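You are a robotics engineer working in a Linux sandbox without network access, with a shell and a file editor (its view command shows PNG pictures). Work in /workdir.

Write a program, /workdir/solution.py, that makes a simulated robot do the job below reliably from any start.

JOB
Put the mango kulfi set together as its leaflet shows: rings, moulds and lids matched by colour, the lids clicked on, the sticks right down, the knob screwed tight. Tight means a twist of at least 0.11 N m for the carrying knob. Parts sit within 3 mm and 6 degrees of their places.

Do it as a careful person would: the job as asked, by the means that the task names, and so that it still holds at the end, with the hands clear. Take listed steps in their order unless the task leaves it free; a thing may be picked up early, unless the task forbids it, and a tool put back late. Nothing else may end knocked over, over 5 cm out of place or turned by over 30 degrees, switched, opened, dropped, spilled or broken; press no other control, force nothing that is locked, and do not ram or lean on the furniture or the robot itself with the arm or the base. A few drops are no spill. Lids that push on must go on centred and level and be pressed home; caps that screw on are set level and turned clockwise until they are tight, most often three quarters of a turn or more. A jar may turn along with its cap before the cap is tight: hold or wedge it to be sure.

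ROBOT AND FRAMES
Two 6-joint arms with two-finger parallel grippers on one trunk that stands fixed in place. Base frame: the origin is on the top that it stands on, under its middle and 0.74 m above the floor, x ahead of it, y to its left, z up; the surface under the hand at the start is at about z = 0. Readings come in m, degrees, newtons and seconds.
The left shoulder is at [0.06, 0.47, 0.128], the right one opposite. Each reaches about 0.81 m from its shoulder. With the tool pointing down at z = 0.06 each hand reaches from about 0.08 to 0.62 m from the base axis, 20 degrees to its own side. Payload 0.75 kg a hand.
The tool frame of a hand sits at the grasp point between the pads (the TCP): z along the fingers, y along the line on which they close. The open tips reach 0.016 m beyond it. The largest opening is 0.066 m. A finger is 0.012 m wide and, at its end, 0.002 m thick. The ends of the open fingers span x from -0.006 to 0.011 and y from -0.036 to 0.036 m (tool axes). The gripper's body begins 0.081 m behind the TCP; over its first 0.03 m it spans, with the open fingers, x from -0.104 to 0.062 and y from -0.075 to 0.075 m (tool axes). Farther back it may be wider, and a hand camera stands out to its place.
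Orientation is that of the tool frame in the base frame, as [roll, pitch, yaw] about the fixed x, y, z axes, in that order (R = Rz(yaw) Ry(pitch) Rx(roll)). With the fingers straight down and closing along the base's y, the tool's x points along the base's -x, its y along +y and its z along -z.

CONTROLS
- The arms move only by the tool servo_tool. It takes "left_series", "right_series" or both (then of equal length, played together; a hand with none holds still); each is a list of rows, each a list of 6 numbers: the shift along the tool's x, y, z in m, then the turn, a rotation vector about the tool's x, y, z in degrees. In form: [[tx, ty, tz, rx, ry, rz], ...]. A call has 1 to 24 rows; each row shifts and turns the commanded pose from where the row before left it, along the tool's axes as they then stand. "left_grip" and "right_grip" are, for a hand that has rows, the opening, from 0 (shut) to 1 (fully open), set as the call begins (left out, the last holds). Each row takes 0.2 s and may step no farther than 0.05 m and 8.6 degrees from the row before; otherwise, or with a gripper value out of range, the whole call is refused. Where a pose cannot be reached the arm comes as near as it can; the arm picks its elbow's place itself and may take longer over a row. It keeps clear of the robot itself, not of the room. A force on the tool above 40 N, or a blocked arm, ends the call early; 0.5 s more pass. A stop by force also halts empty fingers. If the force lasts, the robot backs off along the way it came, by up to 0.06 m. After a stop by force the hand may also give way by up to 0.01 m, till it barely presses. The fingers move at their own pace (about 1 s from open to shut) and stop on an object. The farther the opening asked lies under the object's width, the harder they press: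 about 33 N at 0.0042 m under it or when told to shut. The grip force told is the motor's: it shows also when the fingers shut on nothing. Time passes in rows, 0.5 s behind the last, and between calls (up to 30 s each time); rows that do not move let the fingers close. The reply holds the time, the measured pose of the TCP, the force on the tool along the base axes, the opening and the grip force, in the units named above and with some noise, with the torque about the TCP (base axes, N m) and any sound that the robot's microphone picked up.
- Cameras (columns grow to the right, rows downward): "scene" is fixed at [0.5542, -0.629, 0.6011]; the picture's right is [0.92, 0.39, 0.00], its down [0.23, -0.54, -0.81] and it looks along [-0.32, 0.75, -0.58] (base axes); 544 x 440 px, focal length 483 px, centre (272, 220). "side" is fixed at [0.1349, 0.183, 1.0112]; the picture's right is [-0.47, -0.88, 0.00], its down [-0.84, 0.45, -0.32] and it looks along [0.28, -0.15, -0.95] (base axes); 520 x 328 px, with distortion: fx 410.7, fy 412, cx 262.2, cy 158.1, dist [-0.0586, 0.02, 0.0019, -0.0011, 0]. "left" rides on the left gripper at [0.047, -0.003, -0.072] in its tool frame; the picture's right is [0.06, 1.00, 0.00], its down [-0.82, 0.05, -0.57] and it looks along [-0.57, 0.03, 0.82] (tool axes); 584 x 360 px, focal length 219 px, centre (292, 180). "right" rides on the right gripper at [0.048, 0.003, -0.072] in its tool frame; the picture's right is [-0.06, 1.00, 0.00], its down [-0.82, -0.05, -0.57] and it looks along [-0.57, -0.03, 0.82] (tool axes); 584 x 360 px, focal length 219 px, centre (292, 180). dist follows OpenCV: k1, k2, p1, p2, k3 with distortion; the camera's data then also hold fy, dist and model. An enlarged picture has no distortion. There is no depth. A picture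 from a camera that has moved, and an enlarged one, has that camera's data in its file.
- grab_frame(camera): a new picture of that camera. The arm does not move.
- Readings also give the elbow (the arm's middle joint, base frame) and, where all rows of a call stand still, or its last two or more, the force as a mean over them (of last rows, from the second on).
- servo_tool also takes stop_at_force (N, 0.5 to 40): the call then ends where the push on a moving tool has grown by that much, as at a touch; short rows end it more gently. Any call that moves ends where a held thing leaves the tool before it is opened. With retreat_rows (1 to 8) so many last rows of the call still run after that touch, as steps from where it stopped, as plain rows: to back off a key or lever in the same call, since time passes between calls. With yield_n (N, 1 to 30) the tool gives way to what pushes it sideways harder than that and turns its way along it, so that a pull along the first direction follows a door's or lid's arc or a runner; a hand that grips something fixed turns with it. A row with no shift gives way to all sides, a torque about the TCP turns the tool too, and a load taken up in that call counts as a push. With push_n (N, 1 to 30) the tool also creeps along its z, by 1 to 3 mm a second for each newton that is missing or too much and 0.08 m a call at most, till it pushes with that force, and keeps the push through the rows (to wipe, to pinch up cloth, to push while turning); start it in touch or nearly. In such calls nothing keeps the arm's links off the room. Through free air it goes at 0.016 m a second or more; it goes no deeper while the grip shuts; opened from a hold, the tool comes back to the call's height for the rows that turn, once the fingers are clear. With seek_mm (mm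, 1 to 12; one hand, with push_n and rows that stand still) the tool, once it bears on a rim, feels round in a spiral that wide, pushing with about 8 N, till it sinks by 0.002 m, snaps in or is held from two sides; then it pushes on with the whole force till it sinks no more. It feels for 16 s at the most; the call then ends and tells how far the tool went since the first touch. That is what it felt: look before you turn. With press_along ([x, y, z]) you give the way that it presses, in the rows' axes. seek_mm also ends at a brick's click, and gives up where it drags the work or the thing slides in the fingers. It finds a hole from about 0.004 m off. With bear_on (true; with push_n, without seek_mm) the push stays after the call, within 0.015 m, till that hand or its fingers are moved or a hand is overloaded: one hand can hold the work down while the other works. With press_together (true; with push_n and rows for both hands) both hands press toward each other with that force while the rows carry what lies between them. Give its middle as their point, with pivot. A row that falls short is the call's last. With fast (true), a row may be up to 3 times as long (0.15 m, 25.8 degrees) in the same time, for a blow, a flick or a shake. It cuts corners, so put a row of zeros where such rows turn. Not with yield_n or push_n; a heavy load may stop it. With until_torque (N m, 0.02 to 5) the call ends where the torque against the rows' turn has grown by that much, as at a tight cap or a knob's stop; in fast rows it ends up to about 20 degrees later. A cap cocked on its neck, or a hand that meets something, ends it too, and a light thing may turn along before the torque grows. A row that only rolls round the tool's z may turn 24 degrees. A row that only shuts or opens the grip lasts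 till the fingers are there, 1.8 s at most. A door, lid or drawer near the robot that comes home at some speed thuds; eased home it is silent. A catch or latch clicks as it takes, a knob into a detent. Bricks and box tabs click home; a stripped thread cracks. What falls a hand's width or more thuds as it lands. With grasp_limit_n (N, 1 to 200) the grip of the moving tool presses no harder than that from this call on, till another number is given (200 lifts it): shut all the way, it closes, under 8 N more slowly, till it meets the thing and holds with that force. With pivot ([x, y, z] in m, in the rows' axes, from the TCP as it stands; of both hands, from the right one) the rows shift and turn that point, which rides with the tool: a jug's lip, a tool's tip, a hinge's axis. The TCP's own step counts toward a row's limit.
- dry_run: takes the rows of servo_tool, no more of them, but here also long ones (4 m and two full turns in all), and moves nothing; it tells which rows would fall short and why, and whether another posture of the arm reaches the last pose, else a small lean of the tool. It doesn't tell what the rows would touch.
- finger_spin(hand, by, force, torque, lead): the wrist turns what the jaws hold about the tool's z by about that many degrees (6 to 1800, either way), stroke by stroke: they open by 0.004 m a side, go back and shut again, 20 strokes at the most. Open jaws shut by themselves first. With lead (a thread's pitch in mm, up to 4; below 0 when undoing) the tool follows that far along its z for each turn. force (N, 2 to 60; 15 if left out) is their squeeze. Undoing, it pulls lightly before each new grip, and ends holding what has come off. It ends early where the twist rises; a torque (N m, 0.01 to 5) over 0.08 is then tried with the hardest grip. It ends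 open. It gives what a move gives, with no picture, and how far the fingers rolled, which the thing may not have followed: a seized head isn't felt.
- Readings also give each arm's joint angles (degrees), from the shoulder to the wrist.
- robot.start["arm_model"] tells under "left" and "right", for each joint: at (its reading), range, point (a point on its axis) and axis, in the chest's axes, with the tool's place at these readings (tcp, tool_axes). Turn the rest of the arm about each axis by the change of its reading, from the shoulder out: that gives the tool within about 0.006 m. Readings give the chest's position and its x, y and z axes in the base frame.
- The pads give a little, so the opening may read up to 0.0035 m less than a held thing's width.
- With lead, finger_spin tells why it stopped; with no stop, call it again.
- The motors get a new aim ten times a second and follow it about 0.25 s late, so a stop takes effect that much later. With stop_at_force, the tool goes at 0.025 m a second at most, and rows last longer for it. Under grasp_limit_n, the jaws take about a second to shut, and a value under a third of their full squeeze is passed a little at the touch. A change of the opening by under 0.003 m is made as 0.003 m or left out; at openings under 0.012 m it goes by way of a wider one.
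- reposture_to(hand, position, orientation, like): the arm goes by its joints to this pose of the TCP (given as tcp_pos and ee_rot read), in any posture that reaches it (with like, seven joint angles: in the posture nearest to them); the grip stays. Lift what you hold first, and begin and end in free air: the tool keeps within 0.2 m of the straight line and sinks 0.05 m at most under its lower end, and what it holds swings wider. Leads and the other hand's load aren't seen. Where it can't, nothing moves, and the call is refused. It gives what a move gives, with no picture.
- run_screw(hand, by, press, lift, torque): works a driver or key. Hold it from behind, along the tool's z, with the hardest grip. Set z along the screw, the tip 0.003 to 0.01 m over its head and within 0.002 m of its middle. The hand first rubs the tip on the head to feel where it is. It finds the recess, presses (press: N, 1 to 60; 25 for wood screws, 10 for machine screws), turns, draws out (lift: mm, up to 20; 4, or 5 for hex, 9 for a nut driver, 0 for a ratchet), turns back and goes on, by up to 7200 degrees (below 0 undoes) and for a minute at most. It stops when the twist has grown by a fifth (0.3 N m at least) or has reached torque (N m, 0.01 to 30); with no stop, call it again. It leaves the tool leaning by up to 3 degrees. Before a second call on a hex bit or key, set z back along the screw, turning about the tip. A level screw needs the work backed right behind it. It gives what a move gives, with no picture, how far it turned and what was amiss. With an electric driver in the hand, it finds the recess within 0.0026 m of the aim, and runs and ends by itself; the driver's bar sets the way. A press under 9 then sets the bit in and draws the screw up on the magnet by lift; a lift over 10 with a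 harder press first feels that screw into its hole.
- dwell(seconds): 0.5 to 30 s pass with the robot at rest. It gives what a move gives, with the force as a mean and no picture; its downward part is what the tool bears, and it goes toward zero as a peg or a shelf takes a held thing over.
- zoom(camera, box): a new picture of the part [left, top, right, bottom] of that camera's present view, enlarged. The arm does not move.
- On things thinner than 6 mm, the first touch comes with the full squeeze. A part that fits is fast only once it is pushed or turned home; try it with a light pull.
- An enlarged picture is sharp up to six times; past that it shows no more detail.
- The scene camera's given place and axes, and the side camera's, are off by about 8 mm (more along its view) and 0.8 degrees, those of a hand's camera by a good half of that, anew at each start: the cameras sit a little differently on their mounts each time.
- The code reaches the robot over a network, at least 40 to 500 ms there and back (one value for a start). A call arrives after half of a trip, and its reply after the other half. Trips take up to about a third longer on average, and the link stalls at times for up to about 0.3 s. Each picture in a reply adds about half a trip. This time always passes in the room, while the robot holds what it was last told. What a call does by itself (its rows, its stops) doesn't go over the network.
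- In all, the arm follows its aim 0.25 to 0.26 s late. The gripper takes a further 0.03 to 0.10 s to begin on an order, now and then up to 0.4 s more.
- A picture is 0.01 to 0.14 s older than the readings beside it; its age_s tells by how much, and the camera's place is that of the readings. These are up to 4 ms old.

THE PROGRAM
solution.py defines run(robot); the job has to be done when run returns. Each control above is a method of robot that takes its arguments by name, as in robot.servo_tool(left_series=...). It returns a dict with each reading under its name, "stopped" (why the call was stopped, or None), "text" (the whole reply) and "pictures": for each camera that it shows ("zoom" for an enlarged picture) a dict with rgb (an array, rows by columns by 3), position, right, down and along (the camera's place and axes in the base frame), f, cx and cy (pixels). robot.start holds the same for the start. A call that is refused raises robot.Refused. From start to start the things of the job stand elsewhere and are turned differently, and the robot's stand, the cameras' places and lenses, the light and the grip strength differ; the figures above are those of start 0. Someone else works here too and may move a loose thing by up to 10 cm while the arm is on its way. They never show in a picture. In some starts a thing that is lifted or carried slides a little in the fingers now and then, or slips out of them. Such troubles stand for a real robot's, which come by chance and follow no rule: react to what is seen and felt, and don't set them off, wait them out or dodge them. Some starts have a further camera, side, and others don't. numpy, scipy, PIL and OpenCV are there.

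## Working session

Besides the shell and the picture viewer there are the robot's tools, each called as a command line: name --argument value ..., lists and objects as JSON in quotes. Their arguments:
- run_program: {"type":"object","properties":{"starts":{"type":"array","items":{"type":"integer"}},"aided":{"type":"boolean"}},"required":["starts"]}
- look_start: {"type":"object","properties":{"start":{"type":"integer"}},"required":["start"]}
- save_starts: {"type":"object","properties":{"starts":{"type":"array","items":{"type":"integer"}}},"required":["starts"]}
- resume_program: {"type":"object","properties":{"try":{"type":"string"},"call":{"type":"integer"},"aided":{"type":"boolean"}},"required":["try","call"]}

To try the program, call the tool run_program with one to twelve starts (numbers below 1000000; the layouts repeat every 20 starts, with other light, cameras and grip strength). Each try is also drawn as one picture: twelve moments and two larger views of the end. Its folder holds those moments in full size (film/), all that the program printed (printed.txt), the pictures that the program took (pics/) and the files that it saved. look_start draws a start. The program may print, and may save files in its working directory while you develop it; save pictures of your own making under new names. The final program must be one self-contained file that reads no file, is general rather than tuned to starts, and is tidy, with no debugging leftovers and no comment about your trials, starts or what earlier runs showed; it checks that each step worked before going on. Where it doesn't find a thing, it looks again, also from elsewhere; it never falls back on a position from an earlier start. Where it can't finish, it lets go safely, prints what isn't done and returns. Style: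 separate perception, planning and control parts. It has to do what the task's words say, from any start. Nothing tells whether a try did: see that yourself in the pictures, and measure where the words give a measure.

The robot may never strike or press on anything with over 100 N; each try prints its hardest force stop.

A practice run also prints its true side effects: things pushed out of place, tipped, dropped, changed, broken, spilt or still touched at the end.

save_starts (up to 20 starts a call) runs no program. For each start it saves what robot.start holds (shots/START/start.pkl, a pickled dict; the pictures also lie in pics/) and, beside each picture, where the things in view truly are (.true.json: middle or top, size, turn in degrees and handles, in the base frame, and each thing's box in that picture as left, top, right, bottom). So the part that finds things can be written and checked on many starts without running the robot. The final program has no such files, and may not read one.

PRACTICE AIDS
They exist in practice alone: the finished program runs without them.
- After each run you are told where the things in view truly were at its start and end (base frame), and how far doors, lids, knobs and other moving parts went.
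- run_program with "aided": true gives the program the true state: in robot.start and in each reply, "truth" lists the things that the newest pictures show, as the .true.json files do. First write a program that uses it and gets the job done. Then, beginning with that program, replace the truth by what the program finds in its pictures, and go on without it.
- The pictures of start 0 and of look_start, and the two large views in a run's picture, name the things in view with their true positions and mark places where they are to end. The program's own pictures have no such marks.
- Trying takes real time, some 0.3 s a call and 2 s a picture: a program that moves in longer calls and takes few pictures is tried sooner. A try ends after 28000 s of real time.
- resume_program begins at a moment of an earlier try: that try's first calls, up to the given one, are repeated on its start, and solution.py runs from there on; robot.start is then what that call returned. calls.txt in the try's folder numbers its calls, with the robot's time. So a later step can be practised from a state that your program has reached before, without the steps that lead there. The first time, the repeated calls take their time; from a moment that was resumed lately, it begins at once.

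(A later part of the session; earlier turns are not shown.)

```bash
cd /workdir; wc -l src/*; cat src/00_doc.txt src/10_geometry.py src/20_parts.py
```

```text
    7 src/00_doc.txt
  143 src/10_geometry.py
  150 src/20_parts.py
   96 src/30_picture.py
  364 src/40_world.py
   90 src/45_sight.py
  183 src/50_plan.py
  142 src/60_control.py
  287 src/70_skills.py
   99 src/80_job.py
 1561 total
"""Puts the mango kulfi set together: moulds into their rings, lids on, sticks in, knob screwed tight.

The arms' readings are some millimetres and degrees off, so the hands' cameras keep one joint estimate of the
arms' errors and of every part's pose, by fitting the parts' outlines to the edges in their pictures. The stand
is first slid to where both hands reach over it; the left hand then fits the moulds and the knob, and the right
hand the lids and the sticks.
"""
from functools import partial

import cv2
import numpy as np
from scipy import ndimage
from scipy.spatial.transform import Rotation

MM = 1e-3
DEG = np.pi / 180
UP = np.array([0.0, 0.0, 1.0])
HANDS = ("left", "right")


class Trouble(Exception):
    """A step did not work."""


def other_hand(hand):
    return HANDS[1 - HANDS.index(hand)]


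# ======================================================================================
# Geometry
# ======================================================================================

def rotation(vector):
    return cv2.Rodrigues(np.asarray(vector, float))[0]


def rotvec(matrix):
    return Rotation.from_matrix(matrix).as_rotvec()


def pose(position=(0, 0, 0), axes=None):
    result = np.eye(4)
    result[:3, 3] = position
    if axes is not None:
        result[:3, :3] = axes
    return result


def inverse(frame):
    return pose(-frame[:3, :3].T @ frame[:3, 3], frame[:3, :3].T)


def carry(frame, points):
    return np.asarray(points) @ frame[:3, :3].T + frame[:3, 3]


def raised(frame, height):
    return pose(height * UP) @ frame


def unit(vectors):
    vectors = np.asarray(vectors, float)
    return vectors / np.maximum(np.linalg.norm(vectors, axis=-1, keepdims=True), 1e-12)


def polar(radius, angle):
    return np.array([radius * np.cos(angle), radius * np.sin(angle), 0.0])


def lattice(xs, ys, zs):
    return np.stack(np.meshgrid(xs, ys, zs, indexing="ij"), axis=-1)


def bearing(vector):
    return np.arctan2(vector[1], vector[0])


def wrapped(angle):
    return (angle + np.pi) % (2 * np.pi) - np.pi


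def swing(start, end):
    """The shortest rotation that takes one direction to another."""
    axis = np.cross(start, end)
    return rotation(unit(axis) * np.arctan2(np.linalg.norm(axis), start @ end))


def tilt_of(frame):
    return np.arccos(np.clip(frame[2, 2], -1, 1))


def gap(goal, frame):
    """Shift and turn, in base axes, from a frame to a goal."""
    return np.r_[goal[:3, 3] - frame[:3, 3], rotvec(goal[:3, :3] @ frame[:3, :3].T)]


def between(start, end, share):
    step = share * gap(end, start)
    return pose(start[:3, 3] + step[:3], rotation(step[3:]) @ start[:3, :3])


def spread(shift, turn):
    """Six standard deviations from millimetres and degrees, each one number or three."""
    return np.maximum(np.r_[np.ones(3) * shift * MM, np.ones(3) * turn * DEG], 1e-5)


class Chain:
    """The nominal kinematics of one arm."""

    JOINTS = [0, 1, 3, 4, 5, 6]

    def __init__(self, start, hand):
        model, chest = start["arm_model"][hand], np.array(start["chest position"])
        self.zero = np.array(model["at"])[self.JOINTS] * DEG
        self.limits = np.array(model["range"])[self.JOINTS] * DEG
        self.points = np.array(model["point"])[self.JOINTS] + chest
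        self.axes = unit(np.array(model["axis"])[self.JOINTS])
        self.tool = pose(model["tcp"] + chest, Rotation.from_matrix(np.transpose(model["tool_axes"])).as_matrix())
        self.shoulder = self.points[1]
        self.span = np.linalg.norm(np.diff(self.points[[1, 2, 4]], axis=0), axis=1).sum()
        self.hand_length = np.linalg.norm(self.tool[:3, 3] - self.points[4])

    def screws(self, joints):
        """The tool's pose, and a point and the direction of each joint's axis."""
        frame, points, axes = np.eye(4), [], []
        for point, axis, angle in zip(self.points, self.axes, joints - self.zero):
            points.append(carry(frame, point))
            axes.append(frame[:3, :3] @ axis)
            turn = rotation(axis * angle)
            frame = frame @ pose(point - turn @ point, turn)
        return frame @ self.tool, np.array(points), np.array(axes)

    def forward(self, joints):
        return self.screws(joints)[0]

    def jacobian(self, joints):
        tool, points, axes = self.screws(joints)
        return np.vstack([np.cross(axes, tool[:3, 3] - points).T, axes.T])

    def solve(self, goal, joints):
        """The joints near the given ones that bring the tool to a pose, or as near as may be."""
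        for _ in range(60):
            jacobian = self.jacobian(joints)
            step = np.linalg.solve(jacobian.T @ jacobian + 1e-5 * np.eye(6),
                                   jacobian.T @ gap(goal, self.forward(joints)))
            joints = joints + step * min(1.0, 0.25 / max(abs(step).max(), 1e-9))
            if abs(step).max() < 1e-6:
                break
        return joints


# ======================================================================================
# The parts of the set and the fingers
# ======================================================================================

RING_COLOURS = ("blue", "green", "yellow", "red", "white")  # clockwise, seen from above
RING_CIRCLE = 56 * MM
RING_TOP = 80 * MM
STAND_RADIUS = 86 * MM
LID_TOP = 16 * MM
TRAY_FLOOR = 4 * MM
SEAT_HEIGHT = {"mould": 14 * MM, "lid": 70 * MM, "stick": 4 * MM, "knob": 81.3 * MM}  # over the host's underside
DEPTH = {"mould": 66 * MM, "lid": 12 * MM, "stick": 88 * MM, "knob": 12.2 * MM}  # how far a part goes into its place
THREAD = 7.1 * MM  # how far the knob goes down from resting on the stud to being tight
PITCH = 1.25 * MM
RESTING = {"lid": 1.7 * MM, "knob": THREAD}  # how far over its seat a part rests till it is pressed or turned

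# Half cross-sections (radius, height) in millimetres, anticlockwise.
PROFILES = {
    "stand": [(0, 0), (85.6, 0), (85.6, 9.9), (12, 9.9), (12, 80), (3.75, 80), (3.75, 93.5), (0, 93.5)],
    "ring": [(20.1, 69.6), (27, 69.6), (27, 80), (20.1, 80)],
    "mould": [(0, 0), (11, 0), (18.5, 66), (22.5, 66), (18.7, 69), (17.6, 82), (15.4, 82), (9, 2), (0, 2)],
    "socket": [(13.5, 0), (15.5, 0), (15.5, 18), (13.5, 18)],
    "lid": [(19, 0), (22, 0), (21.6, 16.1), (8.5, 16.1), (8.5, 22), (5.6, 22), (3.5, 14), (18, 14)],
    "stick": [(0, 0), (2.96, 0), (2.96, 130), (0, 130)],
    "holder": [(3.6, 0), (7.65, 0), (6.9, 30), (3.6, 30)],
    "knob": [(0, 0), (11.6, 0), (11.6, 14), (6.9, 26), (6.9, 66), (15.7, 74), (15.7, 86.4), (14.5, 88), (0, 88)],
}

PAD = np.array([2.5, 0, 10]) * MM  # the point between the fingertips at which parts are held
FINGERTIP = np.array([7, 0, 16]) * MM  # the point between the corners that touch first when the hand leans

# One finger in the tool frame, in millimetres; y counts from its inner face.
FINGER_EDGES = [((8, 2.4, 16), (13.4, 15.4, -12)), ((8, 0, 16), (-1.7, 0, 16)), ((-1.7, 0, 16), (-19.4, 5.1, -30))]
FINGER_HULLS = [
    [(8, 0, 16), (-2, 0, 16), (8, 2.6, 16), (17, 25, -30), (-19, 25, -30), (-19, 3, -30), (20, 0, -30)],
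    [(19, 16, -26), (24, 22, -34), (33, 26, -44), (32, 26, -60), (22, 3, -62), (-19, 3, -30), (-19, 26, -30), (-5, 3, -66)],
]


class Solid:
    """A turned shape of one colour, whose axis is parallel to the z of the thing it belongs to."""

    def __init__(self, shape, colour, offset=(0, 0, 0)):
        self.profile = np.array(PROFILES[shape]) * MM
        self.colour, self.offset = colour, np.array(offset, float)
        side = np.roll(self.profile, -1, axis=0) - self.profile
        self.normals = unit(side[:, ::-1] * [1, -1])
        low, high = self.profile.min(axis=0), self.profile.max(axis=0)
        self.middle = self.offset + (low[1] + high[1]) / 2 * UP
        self.extent = np.hypot(high[0], (high[1] - low[1]) / 2)

    def edges(self, eye, spacing):
        """Rows of point, tangent, outward normal and an outline flag for the edges that face an eye."""
        eye = eye - self.offset
        distance, towards = np.hypot(eye[0], eye[1]) + 1e-9, bearing(eye)
        found = []

        def add(radius, height, angle, along, normal, outline):
            cos, sin = np.cos(angle), np.sin(angle)
            tangent = (-sin, cos, 0) if along is None else (along[0] * cos, along[0] * sin, along[1])
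            found.append(np.stack(np.broadcast_arrays(
                radius * cos, radius * sin, height, *tangent, normal[0] * cos, normal[0] * sin, normal[1], outline), 1))

        for k, (radius, height) in enumerate(self.profile):
            before, after = self.normals[k - 1], self.normals[k]
            if radius > 0:
                angle = np.linspace(0, 2 * np.pi, max(10, int(2 * np.pi * radius / spacing)), endpoint=False)
                first, second = (normal[0] * (distance * np.cos(angle - towards) - radius)
                                 + normal[1] * (eye[2] - height) > 0 for normal in (before, after))
                convex = before[0] * after[1] > before[1] * after[0]
                keep = convex & ((first ^ second) | (first & second & (before @ after < 0.6)))
                add(radius, height, angle[keep], None, unit(before + after), (first ^ second)[keep])
            if after[0] > 0.1:
                cosine = (radius - after[1] / after[0] * (eye[2] - height)) / distance
                side = self.profile[(k + 1) % len(self.profile)] - self.profile[k]
                count = int(np.linalg.norm(side) / spacing + 0.5)
                share = (np.arange(count) + 0.5) / max(count, 1)
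                for sign in (1, -1) if abs(cosine) < 1 else ():
                    add(radius + share * side[0], height + share * side[1],
                        towards + sign * np.arccos(cosine), unit(side), after, True)
        rows = np.concatenate(found)
        rows[:, :3] += self.offset
        return rows

    def hides(self, eye, points):
        """Whether this solid lies between an eye and each of some points."""
        rays = points - eye
        near = np.linalg.norm(np.cross(unit(rays), self.middle - eye), axis=1) < self.extent
        hidden = np.zeros(len(points), bool)
        (x, y, z), (dx, dy, dz) = eye - self.offset, rays[near].T[:, :, None]
        (r0, z0), (r1, z1) = self.profile.T, np.roll(self.profile, -1, axis=0).T
        with np.errstate(divide="ignore", invalid="ignore"):
            share = (z0 - z) / dz
            radius = np.hypot(x + share * dx, y + share * dy)
            hit = (z0 == z1) & ((radius - r0) * (radius - r1) < 0) & (share > 0) & (share < 1)
            slope = (r1 - r0) / (z1 - z0)
            level = r0 + slope * (z - z0)
            a, b = dx * dx + dy * dy - (slope * dz) ** 2, x * dx + y * dy - level * slope * dz
            root = np.sqrt(b * b - a * (x * x + y * y - level * level))
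            for share in ((-b - root) / a, (-b + root) / a):
                hit |= ((z + share * dz - z0) * (z + share * dz - z1) < 0) & (share > 0) & (share < 1)
        hidden[near] = hit.any(axis=1)
        return hidden


class Thing:
    """A part. It belongs at `home` on its host; it now rides on a parent (table, hand or part) at about `seat`."""

    def __init__(self, kind, colour, host=None):
        self.kind, self.colour, self.name = kind, colour, f"{colour} {kind}"
        self.host, self.home = host, SEAT_HEIGHT.get(kind, 0) * UP + (ring_place(colour) if kind == "mould" else 0)
        self.body = [Solid(kind, colour)]
        if kind == "stand":
            self.body += [Solid("ring", ring, ring_place(ring)) for ring in RING_COLOURS]
        self.rest = {"mould": [Solid("socket", None)], "stick": [Solid("holder", "grey")]}.get(kind, [])
        self.height = self.body[0].profile[:, 1].max()
        self.radius = self.body[0].profile[:, 0].max()
        self.parent, self.seat, self.pivot = None, None, 0.0
        self.on_tray = kind != "stand"  # still as it was laid out

    @property
    def solids(self):
        return self.body + self.rest if self.on_tray else self.body

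    @property
    def in_set(self):
        return self.kind == "stand" or isinstance(self.parent, Thing)


def ring_place(colour):
    return polar(RING_CIRCLE, -72 * DEG * RING_COLOURS.index(colour))


def finger_points(points, opening, side):
    return (np.array(points) * MM + [0, opening / 2, 0]) * [1, side, 1]


def finger_edges(opening):
    """Rows like those of Solid.edges for the fingertips."""
    rows = []
    for side in (1, -1):
        middle = finger_points((5, 5, 0), opening, side)
        for edge in FINGER_EDGES:
            start, end = finger_points(edge, opening, side)
            for share in np.linspace(0.15, 0.85, 10):
                point = start + share * (end - start)
                rows.append([*point, *unit(end - start), *unit(point - middle), 1])
    return np.array(rows)
```

```bash
cd /workdir; cat src/30_picture.py src/40_world.py
```

```text
# ======================================================================================
# Perception: pictures
# ======================================================================================

def ramp(values, low, high):
    return np.clip((values - low) / (high - low), 0, 1)


def sample(image, pixels):
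    """Bilinear samples of an image at an array of (column, row) places."""
    flat = pixels.reshape(-1, 2).astype(np.float32)
    grid = np.resize(flat, (len(flat) // 1024 + 1, 1024, 2))
    values = cv2.remap(image, grid, None, cv2.INTER_LINEAR, borderMode=cv2.BORDER_CONSTANT)
    return values.reshape(-1, *image.shape[2:])[:len(flat)].reshape(pixels.shape[:-1] + image.shape[2:])


class Picture:
    """One picture of a hand's camera, with the joints and the opening at which it was taken."""

    def __init__(self, shot, hand, joints, opening):
        self.hand, self.joints, self.opening = hand, joints, opening
        self.focal, self.centre = shot["f"], np.array([shot["cx"], shot["cy"]]) - 0.5
        self.image = cv2.GaussianBlur(shot["rgb"].astype(np.float32), (0, 0), 0.7)
        self.clear = np.ones(self.image.shape[:2], np.float32)
        self.grain = self._edge_directions()
        self.colours = self._colour_maps()

    def _edge_directions(self):
        """The edge direction as a doubled angle, fading where there is no clear edge."""
        across, down = (cv2.Sobel(np.sqrt(self.image), cv2.CV_32F, dx, 1 - dx) / 8 for dx in (1, 0))
        xx, yy, xy = (cv2.GaussianBlur((a * b).sum(axis=2), (0, 0), 1.0)
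                      for a, b in ((across, across), (down, down), (across, down)))
        return np.dstack([xx - yy, 2 * xy]) / (xx + yy + 0.03)[..., None]

    def _colour_maps(self):
        """For each colour, how well every pixel matches it, from 0 to 1."""
        top, bottom = self.image.max(axis=2), self.image.min(axis=2)
        neutral = (bottom > 0.72 * top) & (top > 65) & (top < 235)
        cast = np.median(self.image[neutral], axis=0) if neutral.sum() > 500 else np.full(3, 120.0)
        balanced = (self.image * (cast.mean() / cast) ** 0.7 / 255).astype(np.float32)
        hue, chroma, value = cv2.split(cv2.cvtColor(balanced, cv2.COLOR_RGB2HSV))
        value = value * 255 / np.percentile(top[:len(top) // 2], 50)

        def tone(middle, width, least):
            return ramp(-abs((hue - middle + 180) % 360 - 180), -1.5 * width, -0.7 * width) \
                * ramp(chroma, least, least + 0.15) * ramp(value, 0.2, 0.35)

        pale = ramp(-chroma, -0.35, -0.2)
        return {"red": tone(0, 10, 0.25), "yellow": tone(48, 8, 0.35), "green": tone(130, 28, 0.15),
                "blue": tone(216, 16, 0.25), "bamboo": tone(35, 12, 0.25), "wood": tone(27, 11, 0.2),
                "white": pale * ramp(value, 0.7, 1.4), "grey": pale * ramp(-value, -1.1, -0.5),
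                "black": ramp(-value, -0.75, -0.35), "steel": pale}

    def project(self, points):
        """Pixels of points that are given in the camera's frame."""
        return self.centre + self.focal * points[..., :2] / np.maximum(points[..., 2:], 1e-3)

    def trace(self, frame, rows):
        """Pixels and outward picture normals of edge rows, given the frame that takes them to the camera."""
        pixels = self.project(carry(frame, rows[:, :3]))
        along = unit(self.project(carry(frame, rows[:, :3] + 1e-4 * rows[:, 3:6])) - pixels)
        normals = along[:, ::-1] * [1, -1]
        outward = self.project(carry(frame, rows[:, :3] + 1e-4 * rows[:, 6:9])) - pixels
        return pixels, normals * np.where((normals * outward).sum(axis=1) < 0, -1, 1)[:, None]

    def mask_fingers(self, tool_to_camera):
        """Leave out the border and what the fingers cover."""
        covered = np.zeros(self.clear.shape, np.uint8)
        for side in (1, -1):
            for hull in FINGER_HULLS:
                corners = self.project(carry(tool_to_camera, finger_points(hull, self.opening, side)))
                cv2.fillConvexPoly(covered, cv2.convexHull(corners.round().astype(np.int32)), 1)
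        covered[[0, -1]] = covered[:, [0, -1]] = 1
        self.clear = (cv2.distanceTransform(1 - covered, cv2.DIST_L2, 3) > 2 + self.focal / 150).astype(np.float32)

    def likeness(self, pixels, normals, outline, colour):
        """Per edge sample: how well an edge runs there, and how well it bounds a colour."""
        grain = sample(self.grain, pixels)
        edge = grain[..., 0] * (normals[:, 0] ** 2 - normals[:, 1] ** 2) + grain[..., 1] * 2 * normals.prod(axis=1)
        inside, outside = (sample(self.colours[colour], pixels + side * normals) for side in (-1.5, 2.5))
        return edge, inside - 0.7 * outside * outline

    def find_edges(self, pixels, normals, reach):
        """The offset along each normal to the likeliest edge within reach, and that edge's contrast."""
        offsets = np.arange(-reach - 1, reach + 1.01, 0.5)
        line = pixels[:, None] + offsets[:, None] * normals[:, None]
        beside = (normals[:, ::-1] * [1, -1])[:, None]
        shades = sum(sample(self.image, line + side * beside) for side in (-1, 0, 1)) / 3
        contrast = np.linalg.norm(shades[:, 2:] - shades[:, :-2], axis=2)
        before, here, after = contrast[:, :-2], contrast[:, 1:-1], contrast[:, 2:]
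        merit = ((here >= before) & (here > after)) * np.minimum(here, 30) * np.exp(-(offsets[2:-2] / reach) ** 2)
        best = np.arange(len(pixels)), merit.argmax(axis=1)
        fine = 0.25 * (before - after)[best] / np.minimum((before - 2 * here + after)[best], -1e-6)
        return offsets[2:-2][best[1]] + np.clip(fine, -0.5, 0.5), here[best] * (merit[best] > 0)


# ======================================================================================
# Perception: the joint estimate of the arms' errors and the parts' poses
# ======================================================================================

ARM_DOUBT = {"mount": spread(3, 0.5), "joints": np.array([1, 1, 1, 3, 3, 3]) * DEG,
             "slop": spread(0.3, 0.1), "eye": spread(7, 0.5)}
HELD = spread((2, 1, 2), (2, 4, 0))
SEATED = spread((1.5, 1.5, 3), (2, 2, 0))
LEAST_SCORE = {"stand": 0.9, "mould": 0.6, "lid": 0.6, "stick": 0.42, "knob": 0.5}
SUPPORTED = 0.5  # the least share of a part's visible edges that a picture has to confirm


class Belief:
    """A Gaussian over named groups of six small displacements."""

    def __init__(self):
        self.slots, self.mean, self.cov = {}, np.zeros(0), np.zeros((0, 0))

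    def __getitem__(self, key):
        return self.mean[self.slots[key]]

    def copy(self):
        twin = Belief()
        twin.slots, twin.mean, twin.cov = dict(self.slots), self.mean.copy(), self.cov.copy()
        return twin

    def reset(self, key, doubt, value=0.0):
        if key not in self.slots:
            self.slots[key] = slice(len(self.mean), len(self.mean) + 6)
            self.mean, self.cov = np.pad(self.mean, (0, 6)), np.pad(self.cov, (0, 6))
        slot = self.slots[key]
        self.mean[slot] = value
        self.cov[slot] = self.cov[:, slot] = 0
        self.cov[slot, slot] = np.diag(doubt ** 2)

    def blur(self, key, doubt):
        self.cov[self.slots[key], self.slots[key]] += np.diag(doubt ** 2)


class Match:
    """Points of a part (or, with no part, of the fingers) and the edges at which a picture shows them."""

    def __init__(self, thing, picture, frame, rows, reach):
        pixels, self.normals = picture.trace(frame, rows)
        offsets, contrast = picture.find_edges(pixels, self.normals, reach)
        self.thing, self.picture, self.points = thing, picture, rows[:, :3]
        self.pixels = pixels + offsets[:, None] * self.normals
        self.weights = ramp(contrast, 3, 20) * np.where(rows[:, 9] > 0, 1.0, 0.6)
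        self.support = np.mean((abs(offsets) < 1 + picture.focal / 600) & (contrast > 5))

    def misfit(self, frame):
        return ((self.picture.project(carry(frame, self.points)) - self.pixels) * self.normals).sum(axis=1)


class World:
    """Where the hands and the parts truly are. Frames come with their twists per unknown."""

    def __init__(self, start):
        self.belief, self.things = Belief(), []
        self.chains = {hand: Chain(start, hand) for hand in HANDS}
        self.joints, self.eyes = {}, {}
        for hand in HANDS:
            shot = start["pictures"][hand]
            axes = Rotation.from_matrix(np.column_stack([shot["right"], shot["down"], shot["along"]])).as_matrix()
            self.eyes[hand] = inverse(read_pose(start, hand)) @ pose(shot["position"], axes)
            for name, doubt in ARM_DOUBT.items():
                self.belief.reset((hand, name), doubt)

    # ---- frames

    def _nudged(self, frame, twists, key, about=(0, 0, 0)):
        frame, value = frame @ pose(about), self.belief[key]
        axes, frame = frame[:3, :3], frame @ pose(value[:3], rotation(value[3:]))
        twist = np.block([[axes, np.cross(frame[:3, 3], axes.T).T], [np.zeros((3, 3)), axes]])
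        return frame @ pose(-np.array(about)), {**twists, key: twist}

    def _mount(self, hand):
        return self._nudged(np.eye(4), {}, (hand, "mount"), self.chains[hand].shoulder)

    def _frame(self, owner):
        if owner is None:
            return np.eye(4), {}
        if isinstance(owner, Thing):
            frame, twists = self._frame(owner.parent)
            return self._nudged(frame @ owner.seat, twists, owner, owner.pivot * UP)
        mount, twists = self._mount(owner)
        tool, points, axes = self.chains[owner].screws(self.joints[owner] + self.belief[owner, "joints"])
        points, axes = carry(mount, points), axes @ mount[:3, :3].T
        twists[owner, "joints"] = np.vstack([np.cross(points, axes).T, axes.T])
        return self._nudged(mount @ tool, twists, (owner, "slop"))

    def _camera(self, hand):
        frame, twists = self._nudged(*self._frame(hand), (hand, "eye"))
        return frame @ self.eyes[hand], twists

    def pose_of(self, owner):
        """The true pose of a hand's tool or of a part."""
        return self._frame(owner)[0]

    def camera(self, hand):
        return self._camera(hand)[0]

    def camera_of(self, picture):
        """Where an earlier picture was taken, by what is known now."""
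        present, self.joints[picture.hand] = self.joints[picture.hand], picture.joints
        camera, self.joints[picture.hand] = self.camera(picture.hand), present
        return camera

    def joints_for(self, hand, goal, near):
        """The joint readings at which a hand's tool truly has a pose."""
        slop, offsets = self.belief[hand, "slop"], self.belief[hand, "joints"]
        nominal = inverse(self._mount(hand)[0]) @ goal @ inverse(pose(slop[:3], rotation(slop[3:])))
        return self.chains[hand].solve(nominal, near + offsets) - offsets

    def put(self, thing, parent, frame, doubt, pivot=0.0):
        """Note that a part is at about a pose, and what it moves with from now on."""
        thing.seat, thing.parent, thing.pivot = inverse(self.pose_of(parent)) @ frame, parent, pivot
        self.belief.reset(thing, doubt)
        if thing not in self.things:
            self.things.append(thing)

    def loosen(self, thing, doubt, pivot=0.0):
        self.put(thing, thing.parent, self.pose_of(thing), doubt, pivot)

    def shift(self, thing, frame):
        """Free a part that stands on the table, and start it from another pose."""
        offset = inverse(thing.seat) @ frame
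        self.belief.reset(thing, doubt_on_table(thing), np.r_[offset[:3, 3], rotvec(offset[:3, :3])])

    def forget(self, thing):
        if thing in self.things:
            self.things.remove(thing)

    # ---- fitting to pictures

    def begin(self, pictures):
        """Make ready to read the pictures that a hand has just taken."""
        hand = pictures[0].hand
        self.belief.reset((hand, "slop"), ARM_DOUBT["slop"])
        for name in ("mount", "joints"):
            self.belief.blur((hand, name), 0.02 * ARM_DOUBT[name])
        for picture in pictures:
            picture.mask_fingers(inverse(self.camera(hand)) @ self.pose_of(hand))

    def visible_edges(self, picture):
        """For each part in view: the frame from it to the camera, and the rows of its visible edges."""
        to_camera = inverse(self.camera(picture.hand))
        frames = {thing: to_camera @ self.pose_of(thing) for thing in self.things}
        owners, rows = [], []
        for thing, frame in frames.items():
            eye = inverse(frame)[:3, 3]
            for solid in (solid for solid in thing.solids if solid.colour):
                found = solid.edges(eye, max(0.8 * MM, 4 * np.linalg.norm(solid.middle - eye) / picture.focal))
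                points = carry(frame, found[:, :3])
                rows.append(found[(points[:, 2] > 0.03) & (sample(picture.clear, picture.project(points)) > 0.5)])
                owners += [self.things.index(thing)] * len(rows[-1])
        if not owners:
            return {}
        owners, rows = np.array(owners), np.concatenate(rows)
        points = rows[:, :3] + 0.3 * MM * rows[:, 6:9]
        for index, frame in enumerate(frames.values()):
            points[owners == index] = carry(frame, points[owners == index])
        shown = np.ones(len(rows), bool)
        for thing, frame in frames.items():
            back = inverse(frame)
            for solid in thing.solids:
                shown &= ~solid.hides(back[:3, 3], carry(back, points))
        return {thing: (frame, rows[shown & (owners == index)]) for index, (thing, frame) in enumerate(frames.items())
                if np.sum(shown & (owners == index)) >= 12}

    def _matches(self, pictures, reach, things, fingers):
        matches = []
        for picture in pictures:
            seen = {thing: edges for thing, edges in self.visible_edges(picture).items() if thing in things}
            if fingers:
                seen[None] = (inverse(self.camera(picture.hand)) @ self.pose_of(picture.hand),
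                              finger_edges(picture.opening))
            scale = (picture.focal / pictures[0].focal) ** 0.7
            matches += [Match(thing, picture, frame, rows, round(reach * scale)) for thing, (frame, rows) in seen.items()]
        return matches

    def _solve(self, matches, prior, tolerances):
        """Robust Gauss-Newton steps, one per tolerance (pixels), from the present mean."""
        belief, known = self.belief, np.linalg.inv(prior.cov)
        for tolerance in tolerances:
            normal, pull = known.copy(), known @ (prior.mean - belief.mean)
            for match in matches:
                camera, moves = self._camera(match.picture.hand)
                frame, twists = self._frame(match.thing or match.picture.hand)
                misfit = match.misfit(inverse(camera) @ frame)
                points = carry(frame, match.points)
                x, y, depth = carry(inverse(camera), points).T
                slant = -(match.normals[:, 0] * x + match.normals[:, 1] * y) / depth
                slope = (np.column_stack([match.normals, slant]) * (match.picture.focal / depth)[:, None]) \
                    @ camera[:3, :3].T
                motion = np.zeros((6, len(belief.mean)))
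                for sign, group in ((1, twists), (-1, moves)):
                    for key, twist in group.items():
                        motion[:, belief.slots[key]] += sign * twist
                wrench = np.hstack([slope, np.cross(points, slope)])
                weights = match.weights / (1 + (misfit / tolerance) ** 2) / max(1.0, tolerance)
                normal += motion.T @ (wrench.T @ (wrench * weights[:, None])) @ motion
                pull -= motion.T @ (wrench.T @ (weights * misfit))
            belief.mean = belief.mean + np.linalg.solve(normal, pull)
        cov = np.linalg.inv(normal)
        belief.cov = (cov + cov.T) / 2

    def track(self, pictures, things=None, fingers=False, reaches=(5, 3, 2, 2)):
        """Fit the estimate to the edges in pictures of one hand; returns the matches that hold."""
        prior, things = self.belief.copy(), self.things if things is None else things
        for reach in reaches:
            self._solve(self._matches(pictures, reach, things, fingers), prior, [reach / 4] * 3)
        matches = [match for match in self._matches(pictures, 2, things, fingers) if match.support > SUPPORTED]
        self._solve(matches, prior, [0.5] * 2)
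        return matches

    def fuse(self, matches, prior):
        """Refit settled matches under an earlier belief; parts that then disagree have been moved."""
        fitted = self.belief.mean.copy()
        parts = [match.thing for match in matches if match.thing and match.thing.parent is None]
        while True:
            self.belief.mean = fitted.copy()
            self._solve(matches, prior, [50, 10, 3, 1, 0.5, 0.5])
            change = self.belief.mean - prior.mean
            misfits = {match.thing: np.median(abs(match.misfit(
                inverse(self.camera(match.picture.hand)) @ self.pose_of(match.thing))))
                for match in matches if match.thing in parts}
            if not parts or (max(misfits.values()) < 0.8 and change @ np.linalg.solve(prior.cov, change) < 150):
                return
            moved = max(parts, key=misfits.get)
            parts = [thing for thing in parts if thing is not moved]
            prior.reset(moved, doubt_on_table(moved), fitted[prior.slots[moved]])

    # ---- detection

    def find_fingers(self, picture):
        """Find how the camera sits on its hand, by the open fingertips."""
        hand, rows = picture.hand, finger_edges(picture.opening)
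        frame = inverse(self.eyes[hand])
        _, normals = picture.trace(frame, rows)
        steps = np.arange(-16, 16.1, 1.0) * MM
        shifts = lattice(steps, steps, steps).reshape(-1, 3)
        edge, colour = picture.likeness(picture.project(carry(frame, rows[:, :3] - shifts[:, None])),
                                        normals, 1.0, "black")
        best = shifts[(edge + colour).mean(axis=1).argmax()]
        self.belief.reset((hand, "eye"), ARM_DOUBT["eye"], np.r_[best, 0, 0, 0])
        return bool(self.track([picture], things=[], fingers=True))

    def scores(self, picture, solids, frame, shifts):
        """How well a picture shows some solids at a frame that is moved by each of some small shifts."""
        camera = self.camera(picture.hand)
        to_camera = inverse(camera) @ frame
        eye, centre = inverse(to_camera)[:3, 3], carry(to_camera, solids[0].middle)
        if centre[2] < 0.04 or abs(picture.project(centre) - picture.centre).max() > 1.6 * picture.focal:
            return np.zeros(shifts.shape[:-1])
        total = seen = count = 0
        for solid in (solid for solid in solids if solid.colour):
            rows = solid.edges(eye, max(4 * MM, 4 * np.linalg.norm(centre) / picture.focal))
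            for other in solids:
                rows = rows[~other.hides(eye, rows[:, :3] + 0.3 * MM * rows[:, 6:9])]
            pixels = picture.project(carry(to_camera, rows[:, :3]) + (shifts @ camera[:3, :3])[..., None, :])
            edge, colour = picture.likeness(pixels, picture.trace(to_camera, rows)[1], rows[:, 9], solid.colour)
            clear = sample(picture.clear, pixels)
            total = total + np.stack([(edge * clear).sum(axis=-1), (colour * clear).sum(axis=-1)])
            seen, count = seen + clear.sum(axis=-1), count + len(rows)
        means = np.maximum(total / np.maximum(seen, 0.75 * count + 1), 0)
        return np.sqrt(means[0] * means[1])

    def score_map(self, picture, solids, frame, xs, ys):
        """The scores of some solids at a frame that is shifted to each place of a grid on the table."""
        scores, tile = np.zeros((len(xs), len(ys))), max(1, int(30 * MM / (xs[1] - xs[0])))
        for i in range(0, len(xs), tile):
            for j in range(0, len(ys), tile):
                places = lattice(xs[i:i + tile], ys[j:j + tile], [0])[:, :, 0]
                middle = places.mean(axis=(0, 1))
                scores[i:i + tile, j:j + tile] = self.scores(picture, solids, pose(middle) @ frame, places - middle)
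        return scores

    def find_held(self, picture, thing, count):
        """The likeliest poses of a held part that may have slid and turned between the fingers."""
        tool, frame = self.pose_of(thing.parent), self.pose_of(thing)
        pad, steps, angles = carry(tool, PAD), np.arange(-16, 17) * MM, np.arange(-30, 31, 2) * DEG
        shifts = lattice(steps, [0], steps)[:, 0] @ tool[:3, :3].T
        turned = [pose(pad, rotation(angle * tool[:3, 1])) @ pose(-pad) @ frame for angle in angles]
        scores = np.array([self.scores(picture, thing.body, each, shifts) for each in turned])
        return [pose(shifts[i, j]) @ turned[k] for k, i, j in peaks(scores, 2, count)]

    def try_out(self, picture, thing, frame, doubt):
        """How much of a part a picture confirms if it is fitted from a pose, and where it then is; changes nothing."""
        kept = self.belief, thing.seat
        self.belief = self.belief.copy()
        self.put(thing, thing.parent, frame, doubt, thing.pivot)
        support = sum(match.support for match in self.track([picture], [thing]))
        fitted = inverse(self.pose_of(thing.parent)) @ self.pose_of(thing)
        self.belief, thing.seat = kept
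        return support, self.pose_of(thing.parent) @ fitted

    def grid(self, picture, centre, radius):
        step = 1.3 * np.linalg.norm(self.camera(picture.hand)[:3, 3] - centre) / picture.focal
        offsets = np.arange(-radius, radius + step, step)
        return centre[0] + offsets, centre[1] + offsets

    def find_upright(self, picture, thing, centre, radius, count=1):
        """The best places, with their scores, where a part stands on a tray near a centre."""
        xs, ys = self.grid(picture, centre, radius)
        scores = self.score_map(picture, thing.solids, pose(TRAY_FLOOR * UP), xs, ys)
        found = []
        for _ in range(count):
            i, j = np.unravel_index(scores.argmax(), scores.shape)
            if scores[i, j] > LEAST_SCORE[thing.kind]:
                found.append((pose((xs[i], ys[j], TRAY_FLOOR)), scores[i, j]))
            scores[np.hypot(xs[:, None] - xs[i], ys - ys[j]) < 25 * MM] = 0
        return found

    def find_stand(self, picture, stand, centre, radius):
        """The stand's pose near a centre, from its coloured rings and what they hold, or None."""
        xs, ys = self.grid(picture, centre, radius + RING_CIRCLE)
        step, maps = xs[1] - xs[0], {}
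        to_stand = inverse(self.pose_of(stand)) if stand in self.things else None
        for colour in RING_COLOURS:
            solids = [Solid("ring", colour)] + [
                Solid(thing.kind, colour, (to_stand @ self.pose_of(thing))[2, 3] * UP) for thing in self.things
                if thing.colour == colour and isinstance(thing.parent, Thing)]
            maps[colour] = self.score_map(picture, solids, np.eye(4), xs, ys)
        slack = int(5 * MM / step) + 1
        widened = {colour: ndimage.maximum_filter(scores, 2 * slack + 1) for colour, scores in maps.items()}
        best = (0, None, None)
        for yaw in np.arange(0, 360, 4) * DEG:
            total = sum(ndimage.shift(widened[colour], -(rotation(yaw * UP) @ ring_place(colour))[:2] / step, order=0)
                        for colour in RING_COLOURS)
            if total.max() > best[0]:
                best = (total.max(), yaw, np.unravel_index(total.argmax(), total.shape))
        if best[0] < LEAST_SCORE["stand"]:
            return None
        model, seen, weights = [], [], []
        for colour in RING_COLOURS:
            place = np.array([xs[best[2][0]], ys[best[2][1]], 0]) + rotation(best[1] * UP) @ ring_place(colour)
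            scores = maps[colour] * (np.maximum(abs(xs[:, None] - place[0]), abs(ys - place[1])) < (slack + 1) * step)
            i, j = np.unravel_index(scores.argmax(), scores.shape)
            model.append(complex(*ring_place(colour)[:2]))
            seen.append(complex(xs[i], ys[j]))
            weights.append(scores[i, j] ** 4)
        model, seen, weights = np.array(model), np.array(seen), np.array(weights) / np.sum(weights)
        yaw = np.angle(weights @ ((seen - weights @ seen) * np.conj(model - weights @ model)))
        middle = weights @ (seen - model * np.exp(1j * yaw))
        return pose((middle.real, middle.imag, 0), rotation(yaw * UP))


def peaks(scores, reach, count):
    """The indices of the highest local maxima of an array, best first."""
    places = np.argwhere((scores == ndimage.maximum_filter(scores, 2 * reach + 1)) & (scores > 0))
    return places[np.argsort(-scores[tuple(places.T)])[:count]]


def doubt_on_table(thing):
    if thing.kind == "stand":
        return spread((20, 20, 0), (0, 0, 10))
    return spread((20, 20, 0), 0) if thing.on_tray else spread((20, 20, 3), (2, 2, 0))


def read_pose(reply, hand):
    return pose(reply[f"{hand}_tcp_pos"], Rotation.from_euler("xyz", reply[f"{hand}_ee_rot"], degrees=True).as_matrix())
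```

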